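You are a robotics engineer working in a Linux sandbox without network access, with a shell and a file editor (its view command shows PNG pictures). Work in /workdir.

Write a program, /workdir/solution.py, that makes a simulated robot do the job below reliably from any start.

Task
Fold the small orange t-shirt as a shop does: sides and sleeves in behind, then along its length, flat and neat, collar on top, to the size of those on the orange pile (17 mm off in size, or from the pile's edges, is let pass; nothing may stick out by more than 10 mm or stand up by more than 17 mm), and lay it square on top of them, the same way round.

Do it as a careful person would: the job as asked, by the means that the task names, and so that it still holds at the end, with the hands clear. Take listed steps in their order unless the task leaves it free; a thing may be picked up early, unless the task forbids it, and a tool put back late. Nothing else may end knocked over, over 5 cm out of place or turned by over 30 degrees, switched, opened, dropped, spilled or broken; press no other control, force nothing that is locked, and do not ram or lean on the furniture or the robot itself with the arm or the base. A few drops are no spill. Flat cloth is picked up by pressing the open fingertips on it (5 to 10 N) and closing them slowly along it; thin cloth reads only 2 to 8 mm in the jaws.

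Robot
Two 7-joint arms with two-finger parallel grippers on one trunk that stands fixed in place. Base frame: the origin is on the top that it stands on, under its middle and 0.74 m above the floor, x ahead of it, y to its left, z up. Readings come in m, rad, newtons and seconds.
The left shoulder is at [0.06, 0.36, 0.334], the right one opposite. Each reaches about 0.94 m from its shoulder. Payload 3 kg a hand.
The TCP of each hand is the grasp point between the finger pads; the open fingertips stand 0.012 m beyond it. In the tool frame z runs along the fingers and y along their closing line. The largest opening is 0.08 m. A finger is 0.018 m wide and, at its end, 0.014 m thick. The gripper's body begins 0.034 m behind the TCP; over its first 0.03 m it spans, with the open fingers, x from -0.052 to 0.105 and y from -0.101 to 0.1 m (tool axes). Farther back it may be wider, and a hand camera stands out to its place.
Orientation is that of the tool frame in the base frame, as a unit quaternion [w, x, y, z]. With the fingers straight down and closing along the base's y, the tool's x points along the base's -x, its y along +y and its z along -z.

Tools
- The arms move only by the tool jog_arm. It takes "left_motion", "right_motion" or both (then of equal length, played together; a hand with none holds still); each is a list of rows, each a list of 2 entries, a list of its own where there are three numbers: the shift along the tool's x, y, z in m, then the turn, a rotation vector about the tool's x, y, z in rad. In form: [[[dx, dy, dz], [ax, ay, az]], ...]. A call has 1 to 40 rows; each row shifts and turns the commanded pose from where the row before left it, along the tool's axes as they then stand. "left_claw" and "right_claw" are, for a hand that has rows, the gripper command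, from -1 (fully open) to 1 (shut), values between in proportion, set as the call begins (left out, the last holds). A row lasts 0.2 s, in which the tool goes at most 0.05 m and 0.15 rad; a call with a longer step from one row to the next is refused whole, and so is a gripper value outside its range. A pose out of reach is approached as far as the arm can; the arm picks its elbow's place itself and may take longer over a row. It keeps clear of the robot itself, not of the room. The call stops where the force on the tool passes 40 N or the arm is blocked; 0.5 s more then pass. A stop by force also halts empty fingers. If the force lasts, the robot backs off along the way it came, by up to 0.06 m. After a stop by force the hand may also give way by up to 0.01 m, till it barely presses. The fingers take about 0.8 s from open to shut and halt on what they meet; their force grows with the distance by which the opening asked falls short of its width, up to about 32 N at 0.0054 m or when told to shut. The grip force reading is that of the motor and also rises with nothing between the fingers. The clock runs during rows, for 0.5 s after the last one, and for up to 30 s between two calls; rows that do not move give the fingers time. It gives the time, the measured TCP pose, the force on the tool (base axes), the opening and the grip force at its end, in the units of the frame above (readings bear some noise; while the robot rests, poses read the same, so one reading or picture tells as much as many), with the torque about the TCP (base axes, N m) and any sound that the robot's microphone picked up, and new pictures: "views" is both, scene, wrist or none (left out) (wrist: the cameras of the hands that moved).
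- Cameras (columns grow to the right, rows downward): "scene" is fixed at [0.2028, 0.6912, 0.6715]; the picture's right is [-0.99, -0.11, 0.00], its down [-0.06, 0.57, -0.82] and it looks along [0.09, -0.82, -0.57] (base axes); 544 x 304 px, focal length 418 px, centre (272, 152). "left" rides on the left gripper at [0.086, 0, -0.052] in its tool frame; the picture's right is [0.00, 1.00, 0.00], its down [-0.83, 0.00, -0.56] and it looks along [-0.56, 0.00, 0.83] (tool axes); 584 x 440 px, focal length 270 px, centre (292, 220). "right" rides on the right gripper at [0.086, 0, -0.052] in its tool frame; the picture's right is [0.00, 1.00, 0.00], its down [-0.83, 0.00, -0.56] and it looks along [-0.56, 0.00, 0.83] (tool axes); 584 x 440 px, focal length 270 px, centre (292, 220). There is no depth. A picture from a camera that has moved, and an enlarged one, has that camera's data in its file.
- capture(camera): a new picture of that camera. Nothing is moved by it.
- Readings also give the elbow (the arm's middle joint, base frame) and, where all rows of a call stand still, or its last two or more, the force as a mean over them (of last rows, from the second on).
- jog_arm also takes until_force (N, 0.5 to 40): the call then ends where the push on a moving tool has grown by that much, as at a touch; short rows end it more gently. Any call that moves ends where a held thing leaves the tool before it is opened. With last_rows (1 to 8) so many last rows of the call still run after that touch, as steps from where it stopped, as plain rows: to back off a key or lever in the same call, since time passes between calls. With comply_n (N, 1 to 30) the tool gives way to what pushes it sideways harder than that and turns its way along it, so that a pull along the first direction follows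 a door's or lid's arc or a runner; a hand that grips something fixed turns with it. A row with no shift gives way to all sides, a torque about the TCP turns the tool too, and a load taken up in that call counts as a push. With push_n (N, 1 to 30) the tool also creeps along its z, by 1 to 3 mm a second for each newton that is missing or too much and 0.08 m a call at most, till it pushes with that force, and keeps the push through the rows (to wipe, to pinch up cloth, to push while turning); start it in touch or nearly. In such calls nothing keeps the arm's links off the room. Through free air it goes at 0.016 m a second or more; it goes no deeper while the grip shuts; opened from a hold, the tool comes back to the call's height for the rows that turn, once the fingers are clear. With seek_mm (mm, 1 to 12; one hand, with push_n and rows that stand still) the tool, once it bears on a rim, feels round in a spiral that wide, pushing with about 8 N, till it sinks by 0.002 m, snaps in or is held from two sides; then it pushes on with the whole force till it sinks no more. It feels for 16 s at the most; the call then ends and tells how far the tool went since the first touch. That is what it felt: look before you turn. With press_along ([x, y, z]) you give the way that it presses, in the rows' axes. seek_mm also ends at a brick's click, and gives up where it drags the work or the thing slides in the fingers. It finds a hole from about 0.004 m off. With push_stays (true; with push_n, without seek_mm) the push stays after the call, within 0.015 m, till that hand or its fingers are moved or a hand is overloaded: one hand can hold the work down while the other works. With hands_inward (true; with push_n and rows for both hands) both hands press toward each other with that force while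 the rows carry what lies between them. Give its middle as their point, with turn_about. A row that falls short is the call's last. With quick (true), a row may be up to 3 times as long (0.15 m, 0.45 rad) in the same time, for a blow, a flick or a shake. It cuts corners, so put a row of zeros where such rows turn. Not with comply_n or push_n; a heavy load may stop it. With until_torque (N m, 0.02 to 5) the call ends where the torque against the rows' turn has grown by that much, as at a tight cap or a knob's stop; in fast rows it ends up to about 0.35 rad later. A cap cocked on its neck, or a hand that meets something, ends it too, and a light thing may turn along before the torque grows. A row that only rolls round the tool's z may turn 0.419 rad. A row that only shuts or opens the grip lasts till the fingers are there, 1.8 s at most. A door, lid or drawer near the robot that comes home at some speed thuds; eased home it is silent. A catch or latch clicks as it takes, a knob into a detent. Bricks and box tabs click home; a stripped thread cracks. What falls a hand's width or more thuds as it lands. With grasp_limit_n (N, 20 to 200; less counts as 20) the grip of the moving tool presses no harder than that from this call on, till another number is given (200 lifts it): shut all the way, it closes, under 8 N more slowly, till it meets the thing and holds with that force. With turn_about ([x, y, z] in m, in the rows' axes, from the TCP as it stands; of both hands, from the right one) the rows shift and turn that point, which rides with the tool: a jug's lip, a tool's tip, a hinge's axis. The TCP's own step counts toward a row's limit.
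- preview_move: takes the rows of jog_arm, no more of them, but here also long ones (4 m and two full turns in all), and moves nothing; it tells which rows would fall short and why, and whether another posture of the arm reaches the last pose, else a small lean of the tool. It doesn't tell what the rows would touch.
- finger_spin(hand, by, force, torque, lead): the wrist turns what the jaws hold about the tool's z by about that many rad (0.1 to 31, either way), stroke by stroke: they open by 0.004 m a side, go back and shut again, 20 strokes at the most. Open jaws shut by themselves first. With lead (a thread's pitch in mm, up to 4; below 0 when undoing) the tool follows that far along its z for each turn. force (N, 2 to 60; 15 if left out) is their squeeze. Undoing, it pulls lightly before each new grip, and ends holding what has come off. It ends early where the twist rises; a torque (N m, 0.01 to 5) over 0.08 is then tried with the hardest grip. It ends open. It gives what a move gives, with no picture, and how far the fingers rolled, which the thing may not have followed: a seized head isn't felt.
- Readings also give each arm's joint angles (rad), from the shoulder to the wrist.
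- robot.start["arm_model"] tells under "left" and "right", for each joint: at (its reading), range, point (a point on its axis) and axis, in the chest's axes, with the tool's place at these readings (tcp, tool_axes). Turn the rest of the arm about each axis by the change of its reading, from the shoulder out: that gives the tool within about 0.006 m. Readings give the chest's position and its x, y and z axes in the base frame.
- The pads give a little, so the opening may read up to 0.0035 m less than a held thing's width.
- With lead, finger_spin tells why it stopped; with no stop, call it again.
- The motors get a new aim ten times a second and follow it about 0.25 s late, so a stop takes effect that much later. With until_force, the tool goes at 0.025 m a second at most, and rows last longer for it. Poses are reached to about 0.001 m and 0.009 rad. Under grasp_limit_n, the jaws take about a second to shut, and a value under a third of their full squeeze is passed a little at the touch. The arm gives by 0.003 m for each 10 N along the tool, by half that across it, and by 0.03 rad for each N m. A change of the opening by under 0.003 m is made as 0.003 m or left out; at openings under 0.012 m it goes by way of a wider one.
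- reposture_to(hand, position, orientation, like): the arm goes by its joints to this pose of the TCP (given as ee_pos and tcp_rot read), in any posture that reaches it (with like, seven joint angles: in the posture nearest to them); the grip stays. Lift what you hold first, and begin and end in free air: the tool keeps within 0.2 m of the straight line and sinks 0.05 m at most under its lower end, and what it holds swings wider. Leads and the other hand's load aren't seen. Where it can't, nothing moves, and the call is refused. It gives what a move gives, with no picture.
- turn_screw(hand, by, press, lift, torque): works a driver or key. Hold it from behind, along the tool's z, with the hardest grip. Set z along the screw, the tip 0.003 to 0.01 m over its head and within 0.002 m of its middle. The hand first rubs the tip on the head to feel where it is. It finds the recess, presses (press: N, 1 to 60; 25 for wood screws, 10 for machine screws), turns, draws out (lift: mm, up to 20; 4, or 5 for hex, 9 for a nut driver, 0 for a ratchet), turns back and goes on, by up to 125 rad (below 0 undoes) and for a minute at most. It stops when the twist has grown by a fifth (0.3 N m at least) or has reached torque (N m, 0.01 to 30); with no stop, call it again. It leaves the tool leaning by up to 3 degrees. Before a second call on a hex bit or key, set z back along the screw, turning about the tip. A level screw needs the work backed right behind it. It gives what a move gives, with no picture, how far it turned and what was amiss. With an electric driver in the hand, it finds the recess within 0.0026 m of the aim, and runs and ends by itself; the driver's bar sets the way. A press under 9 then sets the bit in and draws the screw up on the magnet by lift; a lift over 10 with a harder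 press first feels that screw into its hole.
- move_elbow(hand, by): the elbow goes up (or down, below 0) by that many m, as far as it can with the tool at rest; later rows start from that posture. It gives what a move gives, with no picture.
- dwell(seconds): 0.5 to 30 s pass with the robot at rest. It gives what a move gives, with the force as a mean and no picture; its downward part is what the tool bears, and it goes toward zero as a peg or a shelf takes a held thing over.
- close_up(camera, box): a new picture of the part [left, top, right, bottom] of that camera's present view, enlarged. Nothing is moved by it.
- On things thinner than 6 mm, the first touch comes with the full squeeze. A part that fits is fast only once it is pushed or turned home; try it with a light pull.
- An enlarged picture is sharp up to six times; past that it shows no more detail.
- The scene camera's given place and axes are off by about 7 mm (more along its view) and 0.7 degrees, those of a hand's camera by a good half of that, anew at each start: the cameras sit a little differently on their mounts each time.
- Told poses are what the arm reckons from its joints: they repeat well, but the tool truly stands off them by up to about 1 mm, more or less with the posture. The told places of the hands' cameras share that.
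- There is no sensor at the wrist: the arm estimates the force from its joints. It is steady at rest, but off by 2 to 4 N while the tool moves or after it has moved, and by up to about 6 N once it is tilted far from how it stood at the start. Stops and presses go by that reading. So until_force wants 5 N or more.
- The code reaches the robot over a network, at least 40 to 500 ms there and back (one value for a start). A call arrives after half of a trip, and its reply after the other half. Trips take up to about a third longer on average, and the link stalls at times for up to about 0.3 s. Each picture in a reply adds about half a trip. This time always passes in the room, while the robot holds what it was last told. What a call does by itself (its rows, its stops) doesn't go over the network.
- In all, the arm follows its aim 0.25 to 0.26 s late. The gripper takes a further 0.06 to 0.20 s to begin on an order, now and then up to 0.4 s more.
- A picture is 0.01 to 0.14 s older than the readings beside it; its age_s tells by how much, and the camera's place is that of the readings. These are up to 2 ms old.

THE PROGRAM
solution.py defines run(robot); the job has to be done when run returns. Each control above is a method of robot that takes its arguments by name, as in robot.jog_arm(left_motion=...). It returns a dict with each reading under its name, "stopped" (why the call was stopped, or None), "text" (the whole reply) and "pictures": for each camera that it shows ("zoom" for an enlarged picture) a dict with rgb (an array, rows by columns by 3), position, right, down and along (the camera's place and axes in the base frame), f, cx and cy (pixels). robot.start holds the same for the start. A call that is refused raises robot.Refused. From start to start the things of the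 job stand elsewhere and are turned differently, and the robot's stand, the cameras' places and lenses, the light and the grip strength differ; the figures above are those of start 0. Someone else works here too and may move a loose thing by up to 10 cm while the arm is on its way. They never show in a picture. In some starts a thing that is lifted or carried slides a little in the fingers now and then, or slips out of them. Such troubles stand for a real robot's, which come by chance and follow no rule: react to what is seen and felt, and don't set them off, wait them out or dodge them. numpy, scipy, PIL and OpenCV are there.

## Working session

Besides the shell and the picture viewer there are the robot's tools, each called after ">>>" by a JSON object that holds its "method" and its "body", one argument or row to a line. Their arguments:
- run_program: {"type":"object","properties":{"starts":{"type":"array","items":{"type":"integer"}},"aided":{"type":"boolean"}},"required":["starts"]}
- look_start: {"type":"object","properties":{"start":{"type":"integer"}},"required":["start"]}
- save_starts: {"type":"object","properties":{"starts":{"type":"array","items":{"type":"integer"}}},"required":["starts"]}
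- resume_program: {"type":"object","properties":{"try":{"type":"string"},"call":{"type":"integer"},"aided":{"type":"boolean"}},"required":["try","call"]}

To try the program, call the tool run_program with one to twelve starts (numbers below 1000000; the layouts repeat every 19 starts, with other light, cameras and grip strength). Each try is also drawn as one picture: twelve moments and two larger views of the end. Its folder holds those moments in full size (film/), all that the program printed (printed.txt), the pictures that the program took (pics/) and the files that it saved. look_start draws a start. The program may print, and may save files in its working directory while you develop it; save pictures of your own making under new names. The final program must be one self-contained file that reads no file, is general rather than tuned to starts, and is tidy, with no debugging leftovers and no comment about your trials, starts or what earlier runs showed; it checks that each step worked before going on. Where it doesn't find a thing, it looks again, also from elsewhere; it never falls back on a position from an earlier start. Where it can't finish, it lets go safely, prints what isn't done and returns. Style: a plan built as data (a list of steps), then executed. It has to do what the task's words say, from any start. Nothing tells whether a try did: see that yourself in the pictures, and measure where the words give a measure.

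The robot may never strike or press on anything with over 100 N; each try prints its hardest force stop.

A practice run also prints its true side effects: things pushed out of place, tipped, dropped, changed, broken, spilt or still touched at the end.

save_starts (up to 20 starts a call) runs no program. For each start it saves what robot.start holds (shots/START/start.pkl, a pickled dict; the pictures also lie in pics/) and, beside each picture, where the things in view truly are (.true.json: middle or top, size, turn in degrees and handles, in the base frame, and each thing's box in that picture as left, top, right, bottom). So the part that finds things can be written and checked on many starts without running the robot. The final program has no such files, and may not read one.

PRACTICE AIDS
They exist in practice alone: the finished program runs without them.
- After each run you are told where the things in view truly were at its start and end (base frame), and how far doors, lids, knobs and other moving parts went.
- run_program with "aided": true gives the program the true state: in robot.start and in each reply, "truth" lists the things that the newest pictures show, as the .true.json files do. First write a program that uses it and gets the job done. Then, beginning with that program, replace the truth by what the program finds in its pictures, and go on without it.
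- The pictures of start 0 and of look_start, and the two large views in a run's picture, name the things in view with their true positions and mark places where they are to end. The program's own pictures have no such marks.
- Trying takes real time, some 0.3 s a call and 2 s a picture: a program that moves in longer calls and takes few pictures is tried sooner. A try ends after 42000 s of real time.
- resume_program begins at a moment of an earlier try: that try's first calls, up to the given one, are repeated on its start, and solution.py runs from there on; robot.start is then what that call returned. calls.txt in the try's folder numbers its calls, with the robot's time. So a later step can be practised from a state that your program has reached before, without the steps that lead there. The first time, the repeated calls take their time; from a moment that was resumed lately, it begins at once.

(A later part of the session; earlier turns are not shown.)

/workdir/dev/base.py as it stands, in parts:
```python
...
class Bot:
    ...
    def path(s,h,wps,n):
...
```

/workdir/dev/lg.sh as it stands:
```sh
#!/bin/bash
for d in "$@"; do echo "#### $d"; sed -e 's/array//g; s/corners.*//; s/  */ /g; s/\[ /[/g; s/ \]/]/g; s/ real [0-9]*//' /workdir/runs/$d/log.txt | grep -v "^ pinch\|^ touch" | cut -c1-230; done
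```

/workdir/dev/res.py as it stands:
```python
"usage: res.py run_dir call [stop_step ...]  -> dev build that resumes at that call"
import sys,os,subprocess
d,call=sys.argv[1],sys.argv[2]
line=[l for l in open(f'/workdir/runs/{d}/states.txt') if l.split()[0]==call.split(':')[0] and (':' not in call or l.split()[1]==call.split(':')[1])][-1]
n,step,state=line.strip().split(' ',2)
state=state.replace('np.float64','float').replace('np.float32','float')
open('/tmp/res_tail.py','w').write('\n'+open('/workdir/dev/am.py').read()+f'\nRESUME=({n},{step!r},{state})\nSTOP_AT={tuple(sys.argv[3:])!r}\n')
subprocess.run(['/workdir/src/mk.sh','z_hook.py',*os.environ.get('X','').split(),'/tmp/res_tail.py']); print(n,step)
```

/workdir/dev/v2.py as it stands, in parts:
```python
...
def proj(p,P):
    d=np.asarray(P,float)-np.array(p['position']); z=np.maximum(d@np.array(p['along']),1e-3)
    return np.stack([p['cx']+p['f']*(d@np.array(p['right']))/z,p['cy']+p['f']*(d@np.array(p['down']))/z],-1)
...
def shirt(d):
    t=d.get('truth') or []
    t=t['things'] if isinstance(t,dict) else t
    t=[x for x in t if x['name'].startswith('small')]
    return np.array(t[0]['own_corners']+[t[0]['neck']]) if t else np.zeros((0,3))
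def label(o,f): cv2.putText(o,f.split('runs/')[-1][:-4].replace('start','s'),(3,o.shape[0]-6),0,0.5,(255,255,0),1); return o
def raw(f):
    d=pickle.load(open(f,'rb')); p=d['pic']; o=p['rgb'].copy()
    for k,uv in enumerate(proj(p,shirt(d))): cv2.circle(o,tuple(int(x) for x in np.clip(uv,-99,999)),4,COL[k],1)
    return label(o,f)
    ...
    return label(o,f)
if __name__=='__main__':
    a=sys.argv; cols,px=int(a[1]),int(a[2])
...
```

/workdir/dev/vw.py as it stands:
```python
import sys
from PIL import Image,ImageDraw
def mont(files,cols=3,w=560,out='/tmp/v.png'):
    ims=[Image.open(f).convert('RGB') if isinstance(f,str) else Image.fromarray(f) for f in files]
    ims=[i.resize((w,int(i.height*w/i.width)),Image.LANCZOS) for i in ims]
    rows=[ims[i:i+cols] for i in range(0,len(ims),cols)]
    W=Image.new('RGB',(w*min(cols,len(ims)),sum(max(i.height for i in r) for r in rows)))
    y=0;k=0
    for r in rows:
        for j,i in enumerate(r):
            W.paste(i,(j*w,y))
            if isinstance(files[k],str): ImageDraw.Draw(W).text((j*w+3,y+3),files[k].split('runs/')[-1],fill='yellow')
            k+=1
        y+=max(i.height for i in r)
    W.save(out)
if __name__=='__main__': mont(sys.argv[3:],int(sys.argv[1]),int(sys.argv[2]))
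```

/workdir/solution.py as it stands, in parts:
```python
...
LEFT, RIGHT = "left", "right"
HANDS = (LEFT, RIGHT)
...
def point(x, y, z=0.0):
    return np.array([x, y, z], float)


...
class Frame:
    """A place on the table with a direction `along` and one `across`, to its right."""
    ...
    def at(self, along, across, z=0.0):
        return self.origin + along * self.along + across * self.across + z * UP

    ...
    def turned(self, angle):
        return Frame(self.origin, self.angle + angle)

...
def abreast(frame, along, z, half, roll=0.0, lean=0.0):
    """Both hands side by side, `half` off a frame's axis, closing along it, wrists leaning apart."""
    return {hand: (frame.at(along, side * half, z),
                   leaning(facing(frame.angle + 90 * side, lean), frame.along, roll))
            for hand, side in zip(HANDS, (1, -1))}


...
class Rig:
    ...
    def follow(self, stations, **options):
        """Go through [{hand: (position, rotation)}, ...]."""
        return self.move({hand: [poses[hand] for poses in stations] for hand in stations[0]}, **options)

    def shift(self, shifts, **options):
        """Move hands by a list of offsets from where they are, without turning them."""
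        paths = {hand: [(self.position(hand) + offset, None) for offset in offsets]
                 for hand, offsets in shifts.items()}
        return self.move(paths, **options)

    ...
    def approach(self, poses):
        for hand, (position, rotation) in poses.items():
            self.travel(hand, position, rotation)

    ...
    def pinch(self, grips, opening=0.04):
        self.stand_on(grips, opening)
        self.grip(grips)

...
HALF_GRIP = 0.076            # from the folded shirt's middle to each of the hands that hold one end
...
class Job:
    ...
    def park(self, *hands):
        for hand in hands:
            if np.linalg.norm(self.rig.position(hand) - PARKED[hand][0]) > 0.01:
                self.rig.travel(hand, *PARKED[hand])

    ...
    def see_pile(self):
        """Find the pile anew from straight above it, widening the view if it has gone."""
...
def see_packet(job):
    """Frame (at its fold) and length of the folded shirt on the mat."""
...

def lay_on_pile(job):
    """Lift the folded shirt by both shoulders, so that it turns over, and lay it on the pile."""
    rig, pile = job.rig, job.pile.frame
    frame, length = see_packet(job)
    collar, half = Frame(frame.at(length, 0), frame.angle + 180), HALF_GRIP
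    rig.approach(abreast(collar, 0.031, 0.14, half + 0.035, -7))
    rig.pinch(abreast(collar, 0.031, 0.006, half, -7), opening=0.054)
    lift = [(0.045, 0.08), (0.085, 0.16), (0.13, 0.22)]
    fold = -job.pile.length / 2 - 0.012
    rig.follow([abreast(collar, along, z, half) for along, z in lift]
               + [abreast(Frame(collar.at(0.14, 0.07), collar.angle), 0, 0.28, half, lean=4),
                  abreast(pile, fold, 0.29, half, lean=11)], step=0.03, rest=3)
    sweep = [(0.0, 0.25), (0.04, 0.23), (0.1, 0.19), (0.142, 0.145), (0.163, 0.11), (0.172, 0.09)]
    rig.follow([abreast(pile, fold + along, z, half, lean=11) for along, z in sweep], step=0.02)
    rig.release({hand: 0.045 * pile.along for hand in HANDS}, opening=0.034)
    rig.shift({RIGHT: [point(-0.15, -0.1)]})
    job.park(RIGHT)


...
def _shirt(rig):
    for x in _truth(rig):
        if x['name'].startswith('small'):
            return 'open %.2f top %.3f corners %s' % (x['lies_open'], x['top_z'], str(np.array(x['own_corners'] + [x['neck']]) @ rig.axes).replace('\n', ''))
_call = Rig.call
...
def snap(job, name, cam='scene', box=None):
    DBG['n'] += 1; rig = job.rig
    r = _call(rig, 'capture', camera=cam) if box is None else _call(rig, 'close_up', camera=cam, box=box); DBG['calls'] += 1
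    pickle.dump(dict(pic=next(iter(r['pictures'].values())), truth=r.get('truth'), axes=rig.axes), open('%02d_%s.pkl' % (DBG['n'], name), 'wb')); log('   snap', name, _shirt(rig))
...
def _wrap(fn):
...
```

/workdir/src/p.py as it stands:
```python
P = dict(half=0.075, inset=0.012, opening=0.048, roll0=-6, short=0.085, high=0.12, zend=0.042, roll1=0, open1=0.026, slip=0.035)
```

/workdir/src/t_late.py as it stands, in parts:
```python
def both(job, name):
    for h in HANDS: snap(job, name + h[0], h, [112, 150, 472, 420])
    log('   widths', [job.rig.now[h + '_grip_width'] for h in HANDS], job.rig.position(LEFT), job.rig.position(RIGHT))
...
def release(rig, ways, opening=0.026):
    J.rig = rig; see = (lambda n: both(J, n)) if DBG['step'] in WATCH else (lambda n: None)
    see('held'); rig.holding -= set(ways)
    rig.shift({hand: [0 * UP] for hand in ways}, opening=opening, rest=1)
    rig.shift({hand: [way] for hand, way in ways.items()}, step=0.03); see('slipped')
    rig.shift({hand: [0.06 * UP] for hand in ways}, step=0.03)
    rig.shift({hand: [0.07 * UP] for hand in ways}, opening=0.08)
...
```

View /tmp/v.png

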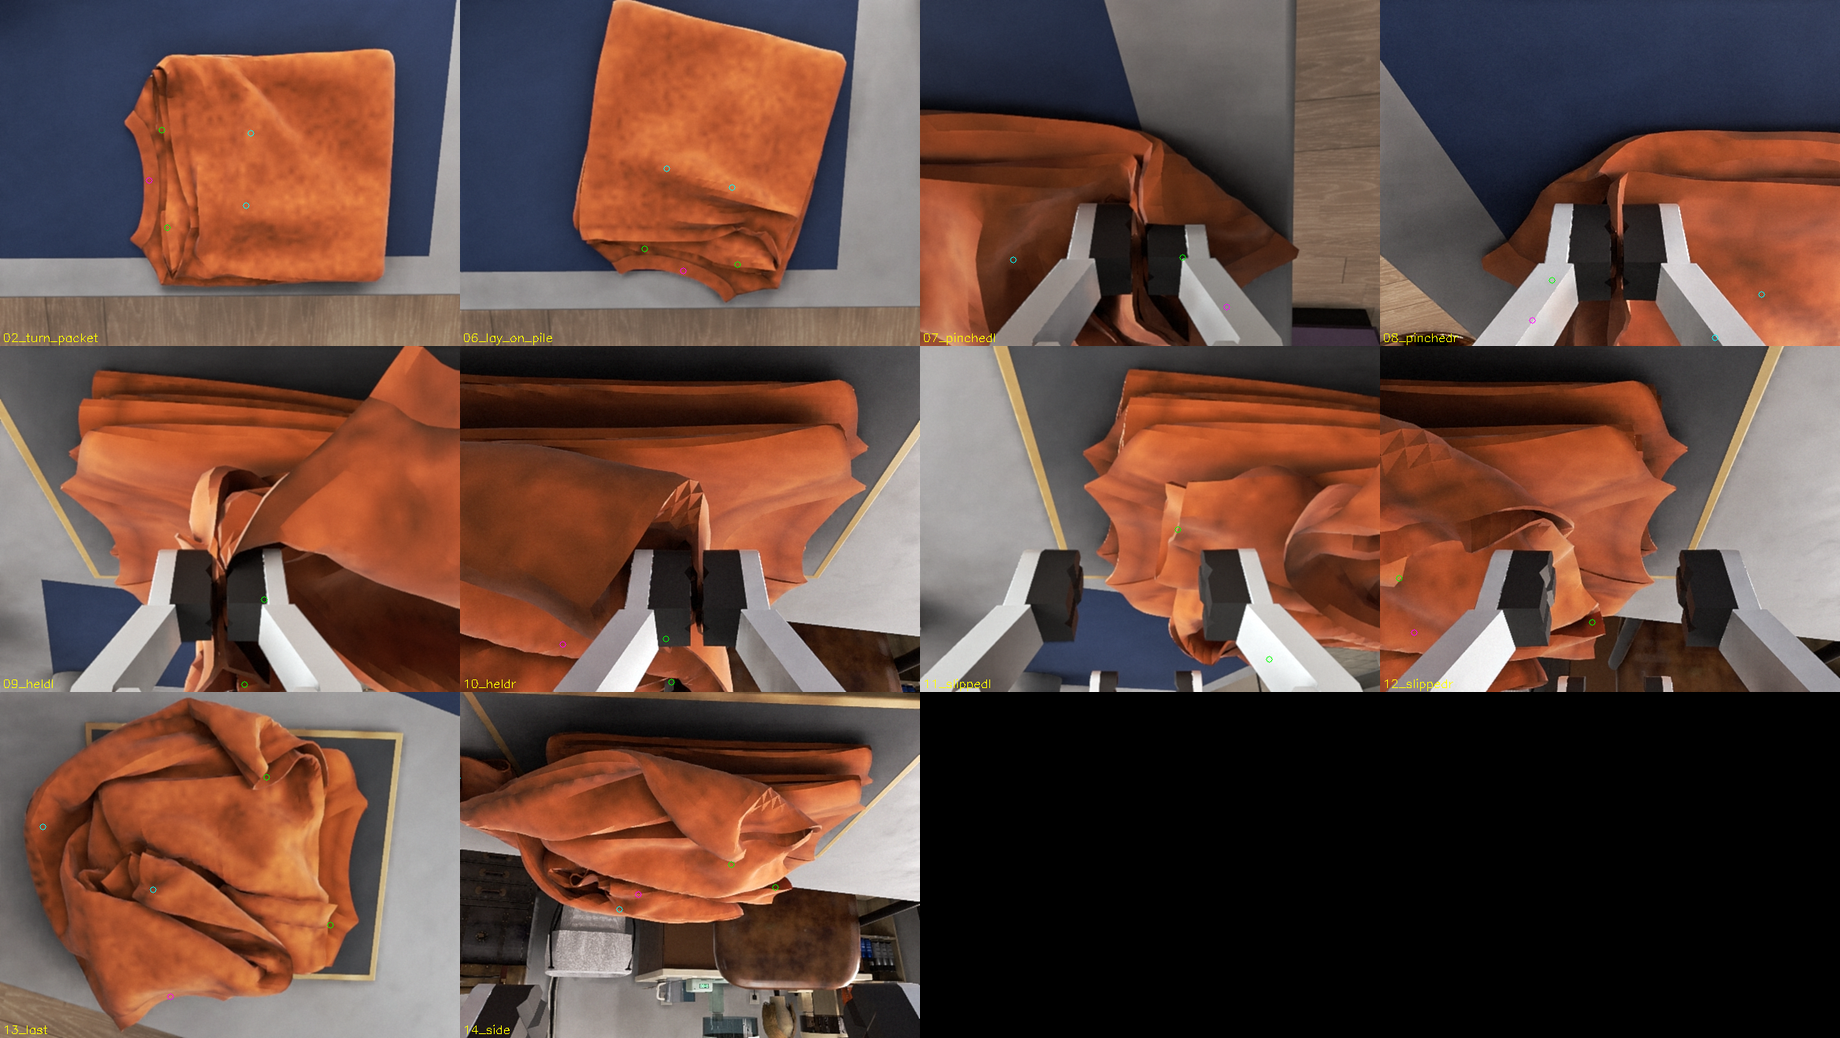

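```bash
cd /workdir/runs; tail -12 022_start0/log.txt | sed 's/corners.*//' | cut -c1-200; echo; tail -12 023_start0/log.txt | sed 's/corners.*//' | cut -c1-200; grep -n "^V *=" 0*/solution.py | cut -c1-200; grep -h "touch\|pinch" 024_start0/log.txt 038_start0/log.txt 040_start0/log.txt | sed 's/array//g; s/  */ /g' | cut -c1-220; ls 022_start0 023_start0 | tr '\n' ' '
```

```text
   pic 13_return_board open 0.27 top 0.038 
   pic 14_return_board open 0.27 top 0.038 
STEP lay_on_pile call 129 t=259 real 1445
   pic 15_lay_on_pile open 0.27 top 0.038 
   strip [ 0.231 -0.216  0.   ] 178.1 [0.214 0.194]
PRINT The folded shirt measures 0.214 by 0.194 m.
   pinch {'l': (array([ 0.221, -0.215,  0.006]), -92)}
   touch 136 ('l', array([ 0.221, -0.216,  0.021]), 0.004, [-2.9, -0.9, 5.5]) gap 0.428
STEP check_pile call 141 t=282 real 1714
   pic 16_check_pile open 0.27 top 0.111 
PRINT The shirt is folded and lies on the pile.
END real 1720

STEP take_free_side call 62 t=121 real 793
   pic 01_take_free_side open 0.77 top 0.031 
   flat [ 0.468 -0.182  0.   ] 165.5 [-0.    -0.151] [ 0.322 -0.261] its length is off
PRINT Could not take the other side: the shirt has not opened out.
STOPPED
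END real 800
023_start0/solution.py:941:V = dict(turn='one', mode='collar', roll=8, half=0.074, opening=0.056)
024_start0/solution.py:941:V = dict(turn='one', mode='collar', roll=8, half=0.074, opening=0.056)
 pinch {'l': (([ 0.415, -0.317, 0. ]), -14), 'r': (([ 0.098, -0.348, 0. ]), -14)}
 touch 71 ('l', ([ 0.415, -0.317, 0.015]), 0.003, [-1.1, 2.0, 4.6]) ('r', ([ 0.099, -0.348, 0.015]), 0.0027, [0.5, 3.1, 2.2]) gap 0.318
 pinch {'l': (([ 0.444, -0.158, 0.003]), -91), 'r': (([ 0.442, -0.282, 0.003]), 89)}
 touch 84 ('l', ([ 0.443, -0.157, 0.018]), 0.0032, [-1.3, -0.8, 5.7]) ('r', ([ 0.443, -0.281, 0.018]), 0.004, [-0.3, -0.6, 7.8]) gap 0.123
 touch 95 ('l', ([ 0.826, -0.04 , 0.015]), 0.08, [-1.1, -2.3, 0.7]) gap 0.972
 pinch {'l': (([ 0.252, -0.323, 0.006]), 161), 'r': (([ 0.113, -0.274, 0.006]), -19)}
 touch 117 ('l', ([ 0.252, -0.323, 0.018]), 0.007, [-0.6, 0.1, 6.0]) ('r', ([ 0.113, -0.273, 0.021]), 0.0025, [-0.8, 2.7, 6.2]) gap 0.147
 snap pinched open 0.26 top 0.040 corners [[ 0.158 -0.291 0.006] [ 0.206 -0.325 0.019] [ 0.149 -0.231 0.014] [ 0.245 -0.257 0.009] [ 0.181 -0.327 0.005]]
 pinch {'l': (([ 0.482, -0.277, 0. ]), -9, 'z0.0150'), 'r': (([ 0.175, -0.323, 0. ]), -9, 'z0.0159')}
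 touch 109 ('l', ([ 0.483, -0.277, 0.015]), 0.0025, [0.4, 1.1, 5.8]) ('r', ([ 0.176, -0.323, 0.015]), 0.0022, [0.4, 1.9, 3.5]) gap 0.310
 pinch {'l': (([ 0.471, -0.162, 0.002]), -91, 'z0.0187'), 'r': (([ 0.469, -0.308, 0.002]), 89, 'z0.0184')}
 touch 122 ('l', ([ 0.47 , -0.162, 0.017]), 0.0045, [-1.4, 0.1, 5.4]) ('r', ([ 0.469, -0.309, 0.016]), 0.003, [-0.3, 2.0, 5.9]) gap 0.147
 touch 143 ('l', ([ 0.859, -0.023, 0.016]), 0.0795, [-0.6, -1.4, 0.5]) gap 1.010
 pinch {'l': (([ 0.338, -0.289, 0.006]), 180, 'z0.0222'), 'r': (([ 0.188, -0.289, 0.006]), 0, 'z0.0234')}
 touch 157 ('l', ([ 0.338, -0.289, 0.02 ]), 0.007, [-1.7, -1.4, 5.5]) ('r', ([ 0.189, -0.288, 0.021]), 0.0075, [0.6, 2.1, 6.7]) gap 0.149
 touch 203 ('l', ([0.545, 0.041, 0.025]), 0.08, [-0.1, -0.3, 2.9]) gap 0.822
 pinch {'l': (([ 0.465, -0.159, 0.002]), -91, 'z0.0189'), 'r': (([ 0.463, -0.311, 0.002]), 89, 'z0.0162')}
 touch 122 ('l', ([ 0.465, -0.16 , 0.015]), 0.006, [-0.3, 1.3, 6.2]) ('r', ([ 0.463, -0.311, 0.016]), 0.005, [-0.8, 0.8, 6.1]) gap 0.151
 touch 143 ('l', ([ 0.859, -0.024, 0.015]), 0.08, [0.4, -1.0, -1.0]) gap 1.010
 pinch {'l': (([ 0.325, -0.307, 0.006]), 168, 'z0.0225'), 'r': (([ 0.177, -0.275, 0.006]), -12, 'z0.0237')}
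 touch 157 ('l', ([ 0.326, -0.307, 0.022]), 0.0045, [-2.0, 0.2, 6.1]) ('r', ([ 0.178, -0.274, 0.022]), 0.003, [2.0, 0.3, 4.2]) gap 0.152
 snap pinchedl open 0.29 top 0.034 corners [[ 0.206 -0.299 0.011] [ 0.307 -0.313 0.014] [ 0.237 -0.228 0.017] [ 0.296 -0.245 0.008] [ 0.25 -0.322 0.002]]
 snap pinchedr open 0.29 top 0.034 corners [[ 0.206 -0.299 0.011] [ 0.307 -0.313 0.014] [ 0.237 -0.228 0.017] [ 0.296 -0.245 0.008] [ 0.25 -0.322 0.002]]
022_start0: 01_survey.pkl 02_pick_up.pkl 03_make_room.pkl 04_make_room.pkl 05_take_first_corner.pkl 06_take_opposite_corner.pkl 07_take_other_sleeve.pkl 08_take_free_side.pkl 09_take_free_side.pkl 10_take_free_side.pkl 11_fold_hem_up.pkl 12_return_board.pkl 13_return_board.pkl 14_return_board.pkl 15_lay_on_pile.pkl 16_check_pile.pkl calls.txt film film.png log.txt pics printed.txt solution.py states.txt  023_start0: 01_take_free_side.pkl calls.txt film film.png log.txt pics printed.txt solution.py states.txt 
```

```bash
cd /workdir/runs; python3 ../dev/v2.py 3 560 022_start0/15*.pkl 022_start0/16*.pkl 040_start0/02*.pkl
```

```text
(no output)
```

View /tmp/v.png

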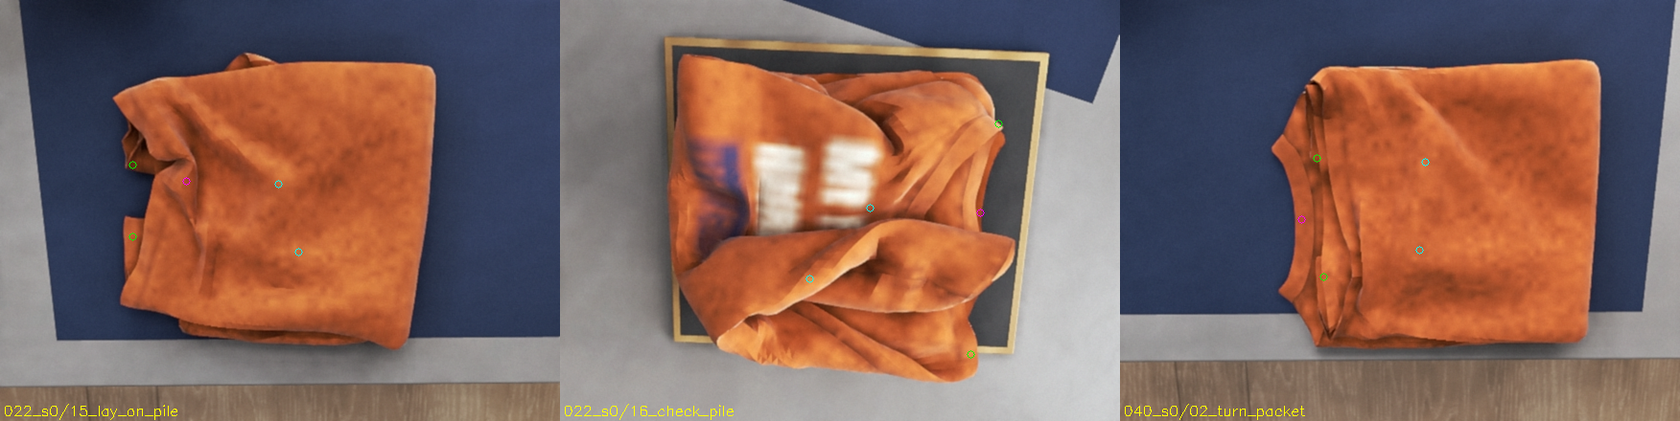

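```bash
cd /workdir; cat > src/t_fold.py <<'E'

def lay_on_pile(job):
    rig, pile = job.rig, job.pile.frame
    frame, length = see_packet(job)
    half = HALF_GRIP
    rig.approach(abreast(frame, 0.012, 0.14, half + 0.035, -7))
    rig.pinch(abreast(frame, 0.012, 0.006, half, -7), opening=0.05)
    back = pile.turned(180)
    lift = [(0.025, 0.07), (0.06, 0.14), (0.12, 0.21), (0.15, 0.26)]
    tips = -job.pile.length / 2 - P['lead']
    rig.follow([abreast(frame, along, z, half) for along, z in lift], step=0.03, rest=2)
    snap(job, 'hang'); both(job, 'hang')
    rig.follow([abreast(Frame(frame.at(0.12, -0.07), frame.angle), 0, 0.31, half, lean=4),
                abreast(back, tips, 0.32, half, lean=11)], step=0.03, rest=4)
    sweep = [(0.0, 0.285), (0.045, 0.255), (0.11, 0.205), (0.16, 0.15), (0.185, 0.11), (0.195, 0.09)]
    rig.follow([abreast(back, tips + along, z, half, lean=11) for along, z in sweep], step=0.02)
    rig.release({hand: 0.045 * back.along for hand in HANDS}, opening=0.034)
    rig.shift({RIGHT: [point(-0.15, -0.1)]})
    job.park(RIGHT)
PLAN = [s._replace(action=_wrap(lay_on_pile)) if s.action.__name__ == 'lay_on_pile' else s for s in PLAN]
E
echo "P = dict(lead=0.015)" > src/p.py
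python3 - <<'E'
s=open('/workdir/src/t_fold.py').read()
s=s.replace("""def lay_on_pile(job):
    rig, pile""","""def lay_on_pile(job):
    job.see_pile()
    rig, pile""")
open('/workdir/src/t_fold.py','w').write(s)
E
X="t_late.py t_fold.py p.py" python3 dev/res.py 040_start0 149; python3 -c "import ast;ast.parse(open('solution.py').read())"; grep -n "fetch_board\|lay_on_pile" runs/040_start0/poses.txt | cut -c1-110 | sed -n 1,30p
```

```text
149 lay_on_pile
26:139 fetch_board reposture_to L [ 0.768 -0.051  0.259] [-0.35  0.23 -0.01  1.93  0.27  1.3   0.6 ] w 0.08 F 
27:140 fetch_board close_up L [ 0.768 -0.051  0.259] [-0.35  0.23 -0.01  1.93  0.27  1.3   0.6 ] w 0.08 F [1.2
28:141 fetch_board reposture_to L [ 0.86  -0.023  0.155] [-0.45  0.46  0.04  1.89  0.08  0.91 -2.53] w 0.08 F 
29:142 fetch_board jog_arm L [ 0.86  -0.023  0.076] [-0.42  0.6   0.02  1.89  0.11  0.76 -2.56] w 0.08 F [-0.1
30:143 fetch_board jog_arm L [ 0.859 -0.024  0.015] [-0.43  0.73  0.03  1.86  0.11  0.66 -2.56] w 0.08 F [ 0.4
31:144 fetch_board jog_arm L [ 0.708 -0.067  0.016] [-0.31  0.52  0.1   2.3   0.13  0.42 -2.41] w 0.08 F [-0.1
32:145 fetch_board jog_arm L [ 0.736 -0.058  0.167] [-0.34  0.2   0.08  2.27  0.12  0.78 -2.41] w 0.08 F [ 0.3
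33:146 fetch_board reposture_to L [ 0.646 -0.086  0.259] [-0.18 -0.02 -0.01  2.27  0.34  1.18  0.71] w 0.08 F 
34:147 fetch_board close_up L [ 0.646 -0.086  0.259] [-0.18 -0.02 -0.01  2.27  0.34  1.18  0.71] w 0.08 F [ 0.
35:148 fetch_board reposture_to L [ 0.65  -0.086  0.258] [-0.19 -0.02 -0.01  2.27  0.34  1.17  0.73] w 0.08 F 
36:149 fetch_board close_up L [ 0.65  -0.086  0.258] [-0.19 -0.02 -0.01  2.27  0.34  1.17  0.73] w 0.08 F [-0.
37:150 lay_on_pile reposture_to L [ 0.26  -0.277  0.238] [0.81 0.17 0.04 2.06 0.02 1.31 0.06] w 0.08 F [-1.1  
38:151 lay_on_pile close_up L [ 0.26  -0.277  0.238] [0.81 0.17 0.04 2.06 0.02 1.31 0.06] w 0.08 F [-1.1  0.4 
39:152 lay_on_pile reposture_to L [ 0.36  -0.314  0.14 ] [ 0.64  0.29  0.04  2.2  -0.07  0.77 -1.84] w 0.08 F 
40:153 lay_on_pile reposture_to L [ 0.36  -0.314  0.14 ] [ 0.64  0.29  0.04  2.2  -0.07  0.77 -1.84] w 0.08 F 
41:154 lay_on_pile jog_arm L [ 0.325 -0.307  0.076] [ 0.47  0.43  0.25  2.23 -0.24  0.62 -1.66] w 0.054 F [-1.
42:155 lay_on_pile jog_arm L [ 0.326 -0.308  0.026] [ 0.5   0.55  0.22  2.2  -0.29  0.53 -1.62] w 0.054 F [1.7
43:156 lay_on_pile jog_arm L [ 0.326 -0.307  0.022] [ 0.5   0.56  0.21  2.2  -0.3   0.53 -1.62] w 0.054 F [-0.
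44:157 lay_on_pile jog_arm L [ 0.326 -0.307  0.022] [ 0.5   0.56  0.21  2.2  -0.3   0.52 -1.61] w 0.0045 F [-2
45:160 lay_on_pile jog_arm L [ 0.706 -0.199  0.286] [-1.22  0.63  1.37  1.91 -0.47  1.2  -1.72] w 0.0043 F [-2
46:161 lay_on_pile jog_arm L [ 0.65  -0.037  0.091] [-1.52  0.62  1.18  2.5  -0.74  0.68 -1.76] w 0.0043 F [ 0
47:164 lay_on_pile jog_arm L [ 0.65  -0.037  0.091] [-1.52  0.62  1.18  2.5  -0.74  0.68 -1.76] w 0.0343 F [ 0
48:165 lay_on_pile jog_arm L [0.635 0.006 0.091] [-1.69  0.57  1.25  2.61 -0.74  0.64 -1.82] w 0.0343 F [-1.3 
49:168 lay_on_pile jog_arm L [0.635 0.006 0.152] [-1.98  0.56  1.6   2.62 -0.62  0.8  -1.88] w 0.0343 F [-1.4 
50:169 lay_on_pile jog_arm L [0.635 0.005 0.221] [-2.18  0.67  1.87  2.57 -0.57  1.01 -1.86] w 0.08 F [-0.9  0
51:170 lay_on_pile jog_arm L [0.635 0.005 0.221] [-2.18  0.67  1.87  2.57 -0.57  1.01 -1.86] w 0.08 F [-0.8 -0
52:171 lay_on_pile reposture_to L [0.635 0.005 0.221] [-2.18  0.67  1.87  2.57 -0.57  1.01 -1.86] w 0.08 F [-0
```

>>> {"method": "resume_program", "body": {
  "try": "040_start0",
  "call": 149,
  "aided": true
}}

```text
start 0: the program ran to its end; ended at 317 s after 8 calls; force stops 0; side effects: kt board was pushed out of place; picture: runs/041_start0/film.png
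truly, at the start (base frame, m): small orange t-shirt middle [0.178, 0.033, 0.022], its own corners (two of the hem, then the upper outer ends) [[0.227, 0.007, 0.003], [0.171, 0.033, 0.002], [0.208, 0.097, 0.001], [0.114, -0.072, 0.002]], the middle of its top edge [0.122, 0.048, 0.002], 22% lying open; folded orange t-shirt middle [0.448, 0.304, 0.037], turned 57.0 degrees; folded orange t-shirt middle [0.432, 0.303, 0.016], turned 54.0 degrees; shirt board middle [0.441, 0.303, 0.003], turned 55.0 degrees
truly, at the end (base frame, m): small orange t-shirt middle [0.337, 0.054, 0.01], its own corners (two of the hem, then the upper outer ends) [[0.357, -0.052, 0.009], [0.429, -0.001, 0.012], [0.321, 0.016, 0.019], [0.374, 0.045, 0.008]], the middle of its top edge [0.399, -0.043, 0.002], 30% lying open; folded orange t-shirt middle [0.488, 0.349, 0.037], turned 63.0 degrees; folded orange t-shirt middle [0.474, 0.347, 0.016], turned 60.0 degrees; shirt board middle [0.481, 0.347, 0.003], turned 62.0 degrees
```

```bash
cd /workdir; dev/lg.sh 041_start0; cd runs/041_start0; python3 ../../dev/v2.py 4 460 $(ls *.pkl | tail -n +3)
```

```text
#### 041_start0
STEP lay_on_pile call 149 t=307
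 pic 01_lay_on_pile open 0.30 top 0.037 
 pic 02_lay_on_pile open 0.30 top 0.037 
 strip [0.291 -0.104 0.] 257.9 [0.222 0.204]
 note 155 jog_arm ['right hand out of reach, approached as far as the arm can: row 15 (row 15: the arm would meet the other arm; short by 0.028 m and 0.14 rad)']
PRINT Could not lay the shirt on the pile: the right hand did not get to its place.
 snap fail open 0.30 top 0.037 
STOPPED
END
```

View /tmp/v.png

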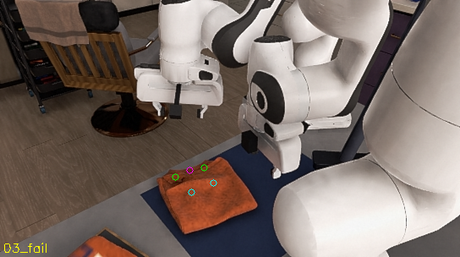

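```bash
cd /workdir; cat > src/t_fold.py <<'E'

def lay_on_pile(job):
    job.see_pile()
    rig, pile = job.rig, job.pile.frame
    frame, length = see_packet(job)
    half, frame = HALF_GRIP, frame.turned(180)
    rig.approach(abreast(frame, -0.012, 0.14, half + 0.03, 7))
    rig.pinch(abreast(frame, -0.012, 0.006, half, 7), opening=0.05)
    lift = [(0.025, 0.07), (0.06, 0.14), (0.12, 0.21), (0.15, 0.26)]
    tips = job.pile.length / 2 + P['lead']
    rig.follow([abreast(frame, -along, z, half) for along, z in lift], step=0.03, rest=2)
    snap(job, 'hang'); both(job, 'hang')
    rig.follow([abreast(Frame(frame.at(-0.12, 0.07), frame.angle), 0, 0.31, half, lean=4),
                abreast(pile, tips, 0.32, half, lean=11)], step=0.03, rest=4)
    sweep = [(0.0, 0.285), (0.045, 0.255), (0.11, 0.205), (0.16, 0.15), (0.185, 0.11), (0.195, 0.09)]
    rig.follow([abreast(pile, tips - along, z, half, lean=11) for along, z in sweep], step=0.02)
    rig.release({hand: -0.045 * pile.along for hand in HANDS}, opening=0.034)
    rig.shift({RIGHT: [point(-0.15, -0.1)]})
    job.park(RIGHT)
PLAN = [s._replace(action=_wrap(lay_on_pile)) if s.action.__name__ == 'lay_on_pile' else s for s in PLAN]
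E
X="t_late.py t_fold.py p.py" python3 dev/res.py 040_start0 149; python3 -c "import ast;ast.parse(open('solution.py').read())"
```

```text
149 lay_on_pile
```

>>> {"method": "resume_program", "body": {
  "try": "040_start0",
  "call": 149,
  "aided": true
}}

```text
start 0: the program ran to its end; ended at 365 s after 34 calls; force stops 0; side effects: kt board was pushed out of place; picture: runs/042_start0/film.png
truly, at the start (base frame, m): small orange t-shirt middle [0.178, 0.033, 0.022], its own corners (two of the hem, then the upper outer ends) [[0.227, 0.007, 0.003], [0.171, 0.033, 0.002], [0.208, 0.097, 0.001], [0.114, -0.072, 0.002]], the middle of its top edge [0.122, 0.048, 0.002], 22% lying open; folded orange t-shirt middle [0.448, 0.304, 0.037], turned 57.0 degrees; folded orange t-shirt middle [0.432, 0.303, 0.016], turned 54.0 degrees; shirt board middle [0.441, 0.303, 0.003], turned 55.0 degrees
truly, at the end (base frame, m): small orange t-shirt middle [0.523, 0.342, 0.063], its own corners (two of the hem, then the upper outer ends) [[0.447, 0.331, 0.049], [0.496, 0.414, 0.05], [0.471, 0.327, 0.055], [0.494, 0.391, 0.063]], the middle of its top edge [0.399, 0.398, 0.049], 31% lying open; folded orange t-shirt middle [0.488, 0.349, 0.037], turned 63.0 degrees; folded orange t-shirt middle [0.474, 0.347, 0.016], turned 60.0 degrees; shirt board middle [0.481, 0.347, 0.003], turned 62.0 degrees
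```

```bash
cd /workdir; dev/lg.sh 042_start0; cd runs/042_start0; python3 ../../dev/v2.py 4 460 $(ls *.pkl | tail -n +3)
```

```text
#### 042_start0
STEP lay_on_pile call 149 t=307
 pic 01_lay_on_pile open 0.30 top 0.037 
 pic 02_lay_on_pile open 0.30 top 0.037 
 strip [0.291 -0.105 0.] 257.9 [0.222 0.204]
 snap pinchedl open 0.28 top 0.036 
 snap pinchedr open 0.28 top 0.036 
 widths [0.008, 0.0088] [0.362 -0.133 0.02] [0.215 -0.101 0.019]
 snap hang open 0.09 top 0.269 
 snap hangl open 0.09 top 0.269 
 snap hangr open 0.09 top 0.269 
 widths [0.008, 0.0085] [0.333 -0.267 0.258] [0.185 -0.237 0.257]
 snap heldl open 0.27 top 0.108 
 snap heldr open 0.27 top 0.108 
 widths [0.0077, 0.0083] [0.686 -0.144 0.091] [0.545 -0.192 0.091]
 snap slippedl open 0.30 top 0.087 
 snap slippedr open 0.30 top 0.087 
 widths [0.0338, 0.0343] [0.701 -0.187 0.091] [0.56 -0.235 0.09]
 pic 12_last open 0.31 top 0.091 
 laid [-0.022 0.014] 2 pile [0.594 -0.105 0.] 109 [0.226 0.187]
 snap side open 0.31 top 0.091 
STOPPED
END
```

View /tmp/v.png

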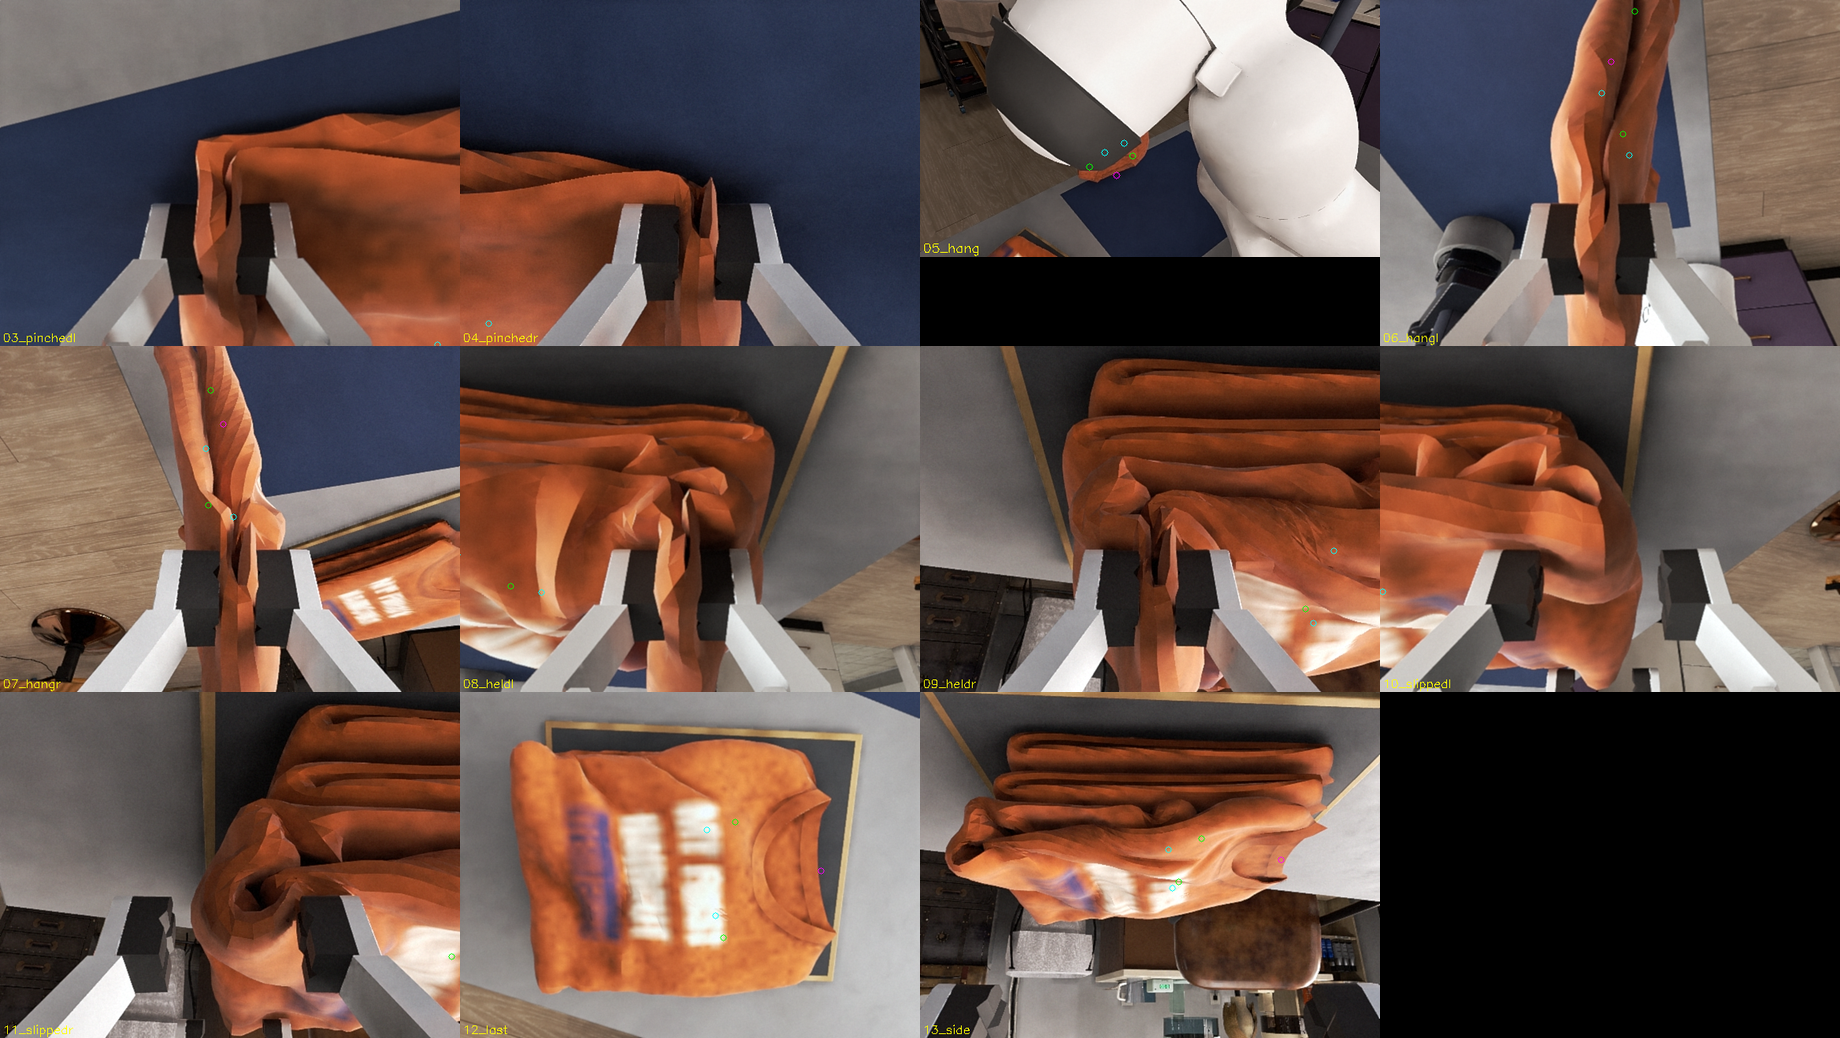

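```bash
cd /workdir; cat > src/t_fold.py <<'E'

def lay_on_pile(job):
    job.see_pile()
    rig, pile = job.rig, job.pile.frame
    frame, length = see_packet(job)
    half, frame = HALF_GRIP, frame.turned(180)
    rig.approach(abreast(frame, -P['inset'], 0.14, half + 0.03, P['roll']))
    rig.pinch(abreast(frame, -P['inset'], 0.006, half, P['roll']), opening=P['opening'])
    lift = [(0.025, 0.07), (0.06, 0.14), (0.12, 0.21), (0.15, 0.26)]
    end = -job.pile.length / 2 + P['end']
    rig.follow([abreast(frame, -along, z, half) for along, z in lift]
               + [abreast(Frame(frame.at(-0.12, 0.07), frame.angle), 0, 0.31, half, lean=4),
                abreast(pile, end + P['sweep'][0][0], 0.32, half, lean=11)], step=0.035, rest=4)
    rig.follow([abreast(pile, end + along, z, half, roll, lean=11) for along, z, roll in P['sweep']], step=0.02)
    rig.release({hand: -P['slip'] * pile.along for hand in HANDS}, opening=P['open1'])
    rig.shift({RIGHT: [point(-0.15, -0.1)]})
    job.park(RIGHT)
PLAN = [s._replace(action=_wrap(lay_on_pile)) if s.action.__name__ == 'lay_on_pile' else s for s in PLAN]
E
echo "P = dict(inset=0.003, opening=0.04, roll=7, end=0.035, slip=0.03, open1=0.034, sweep=[(0.241,0.285,0),(0.191,0.26,0),(0.121,0.215,0),(0.061,0.16,0),(0.021,0.115,0),(0,0.09,0)])" > src/p.py
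cat > dev/tp.py <<'E'
"tp.py file.pkl... : ortho views in the pile's true frame with its outline (and the 17 mm band); collar to the right"
import sys,pickle,numpy as np,cv2; sys.path.insert(0,'/workdir/dev')
from v2 import proj,label,shirt
from vw import mont
def tp(f,px=700,half=0.17,z=0.066):
    d=pickle.load(open(f,'rb')); p=d['pic']; t=d['truth']; t=t['things'] if isinstance(t,dict) else t
    top=max([x for x in t if x['name'].startswith('folded')],key=lambda x:x['centre'][2])
    a=np.radians(top['yaw']+90); u=np.array([np.cos(a),np.sin(a),0]); v=np.array([-u[1],u[0],0]); c=np.array(top['centre'][:2]+[z])
    res=2*half/px; A,B=np.meshgrid(-half+res*np.arange(px),half-res*np.arange(px))
    uv=(proj(p,c+A[...,None]*u+B[...,None]*v)-0.5).astype(np.float32)
    o=cv2.remap(p['rgb'],uv[...,0],uv[...,1],cv2.INTER_LINEAR)
    P=lambda a,b:(int((a+half)/res),int((half-b)/res))
    for m,col in((0,(0,255,0)),(0.01,(0,160,255)),(0.017,(255,0,255)),(-0.017,(255,0,255))): cv2.rectangle(o,P(-0.1145-m,-0.0945-m),P(0.1145+m,0.0945+m),col,1)
    s=[x for x in t if x['name'].startswith('small')]
    if s:
        for q in s[0]['corners']: cv2.drawMarker(o,P((q-c)@u,(q-c)@v),(255,255,255),0,10)
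        for k,q in enumerate(shirt(d)): cv2.circle(o,P((q-c)@u,(q-c)@v),4,[(0,255,0),(0,255,0),(0,255,255),(0,255,255),(255,0,255)][k],1)
        cv2.putText(o,'top %.3f'%s[0]['top_z'],(5,20),0,0.6,(255,255,255),2)
    return label(o,f)
if __name__=='__main__':
    from v2 import raw
    cols,px=int(sys.argv[1]),int(sys.argv[2])
    mont([tp(f) if any(k in f for k in('last','square','check_pile','return')) else raw(f) for f in sys.argv[3:]],cols,px)
E
X="t_late.py t_fold.py p.py" python3 dev/res.py 040_start0 149; python3 -c "import ast;ast.parse(open('solution.py').read())"
```

```text
149 lay_on_pile
```

>>> {"method": "resume_program", "body": {
  "try": "040_start0",
  "call": 149,
  "aided": true
}}

```text
start 0: the program ran to its end; ended at 358 s after 30 calls; force stops 0; side effects: kt board was pushed out of place; picture: runs/043_start0/film.png
truly, at the start (base frame, m): small orange t-shirt middle [0.178, 0.033, 0.022], its own corners (two of the hem, then the upper outer ends) [[0.227, 0.007, 0.003], [0.171, 0.033, 0.002], [0.208, 0.097, 0.001], [0.114, -0.072, 0.002]], the middle of its top edge [0.122, 0.048, 0.002], 22% lying open; folded orange t-shirt middle [0.448, 0.304, 0.037], turned 57.0 degrees; folded orange t-shirt middle [0.432, 0.303, 0.016], turned 54.0 degrees; shirt board middle [0.441, 0.303, 0.003], turned 55.0 degrees
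truly, at the end (base frame, m): small orange t-shirt middle [0.495, 0.35, 0.06], its own corners (two of the hem, then the upper outer ends) [[0.39, 0.313, 0.055], [0.464, 0.442, 0.059], [0.433, 0.353, 0.052], [0.456, 0.396, 0.061]], the middle of its top edge [0.38, 0.402, 0.04], 32% lying open; folded orange t-shirt middle [0.488, 0.349, 0.037], turned 63.0 degrees; folded orange t-shirt middle [0.474, 0.347, 0.016], turned 60.0 degrees; shirt board middle [0.481, 0.347, 0.003], turned 62.0 degrees
```

```bash
cd /workdir; dev/lg.sh 043_start0 | grep -v "snap"; cd runs/043_start0; python3 ../../dev/tp.py 4 460 *pinchedl.pkl *pinchedr.pkl *heldl.pkl *heldr.pkl *slippedr.pkl *last.pkl *side.pkl ../042_start0/*last.pkl
```

```text
#### 043_start0
STEP lay_on_pile call 149 t=307
 pic 01_lay_on_pile open 0.30 top 0.037 
 pic 02_lay_on_pile open 0.30 top 0.037 
 strip [0.291 -0.104 0.] 257.9 [0.222 0.204]
 widths [0.0053, 0.0065] [0.365 -0.124 0.024] [0.217 -0.092 0.021]
 widths [0.0047, 0.006] [0.691 -0.154 0.09] [0.547 -0.204 0.092]
 widths [0.0338, 0.034] [0.701 -0.182 0.09] [0.556 -0.231 0.091]
 pic 09_last open 0.32 top 0.082 
 laid [0.002 0.014] 2 pile [0.594 -0.105 0.] 109 [0.226 0.187]
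STOPPED
END
```

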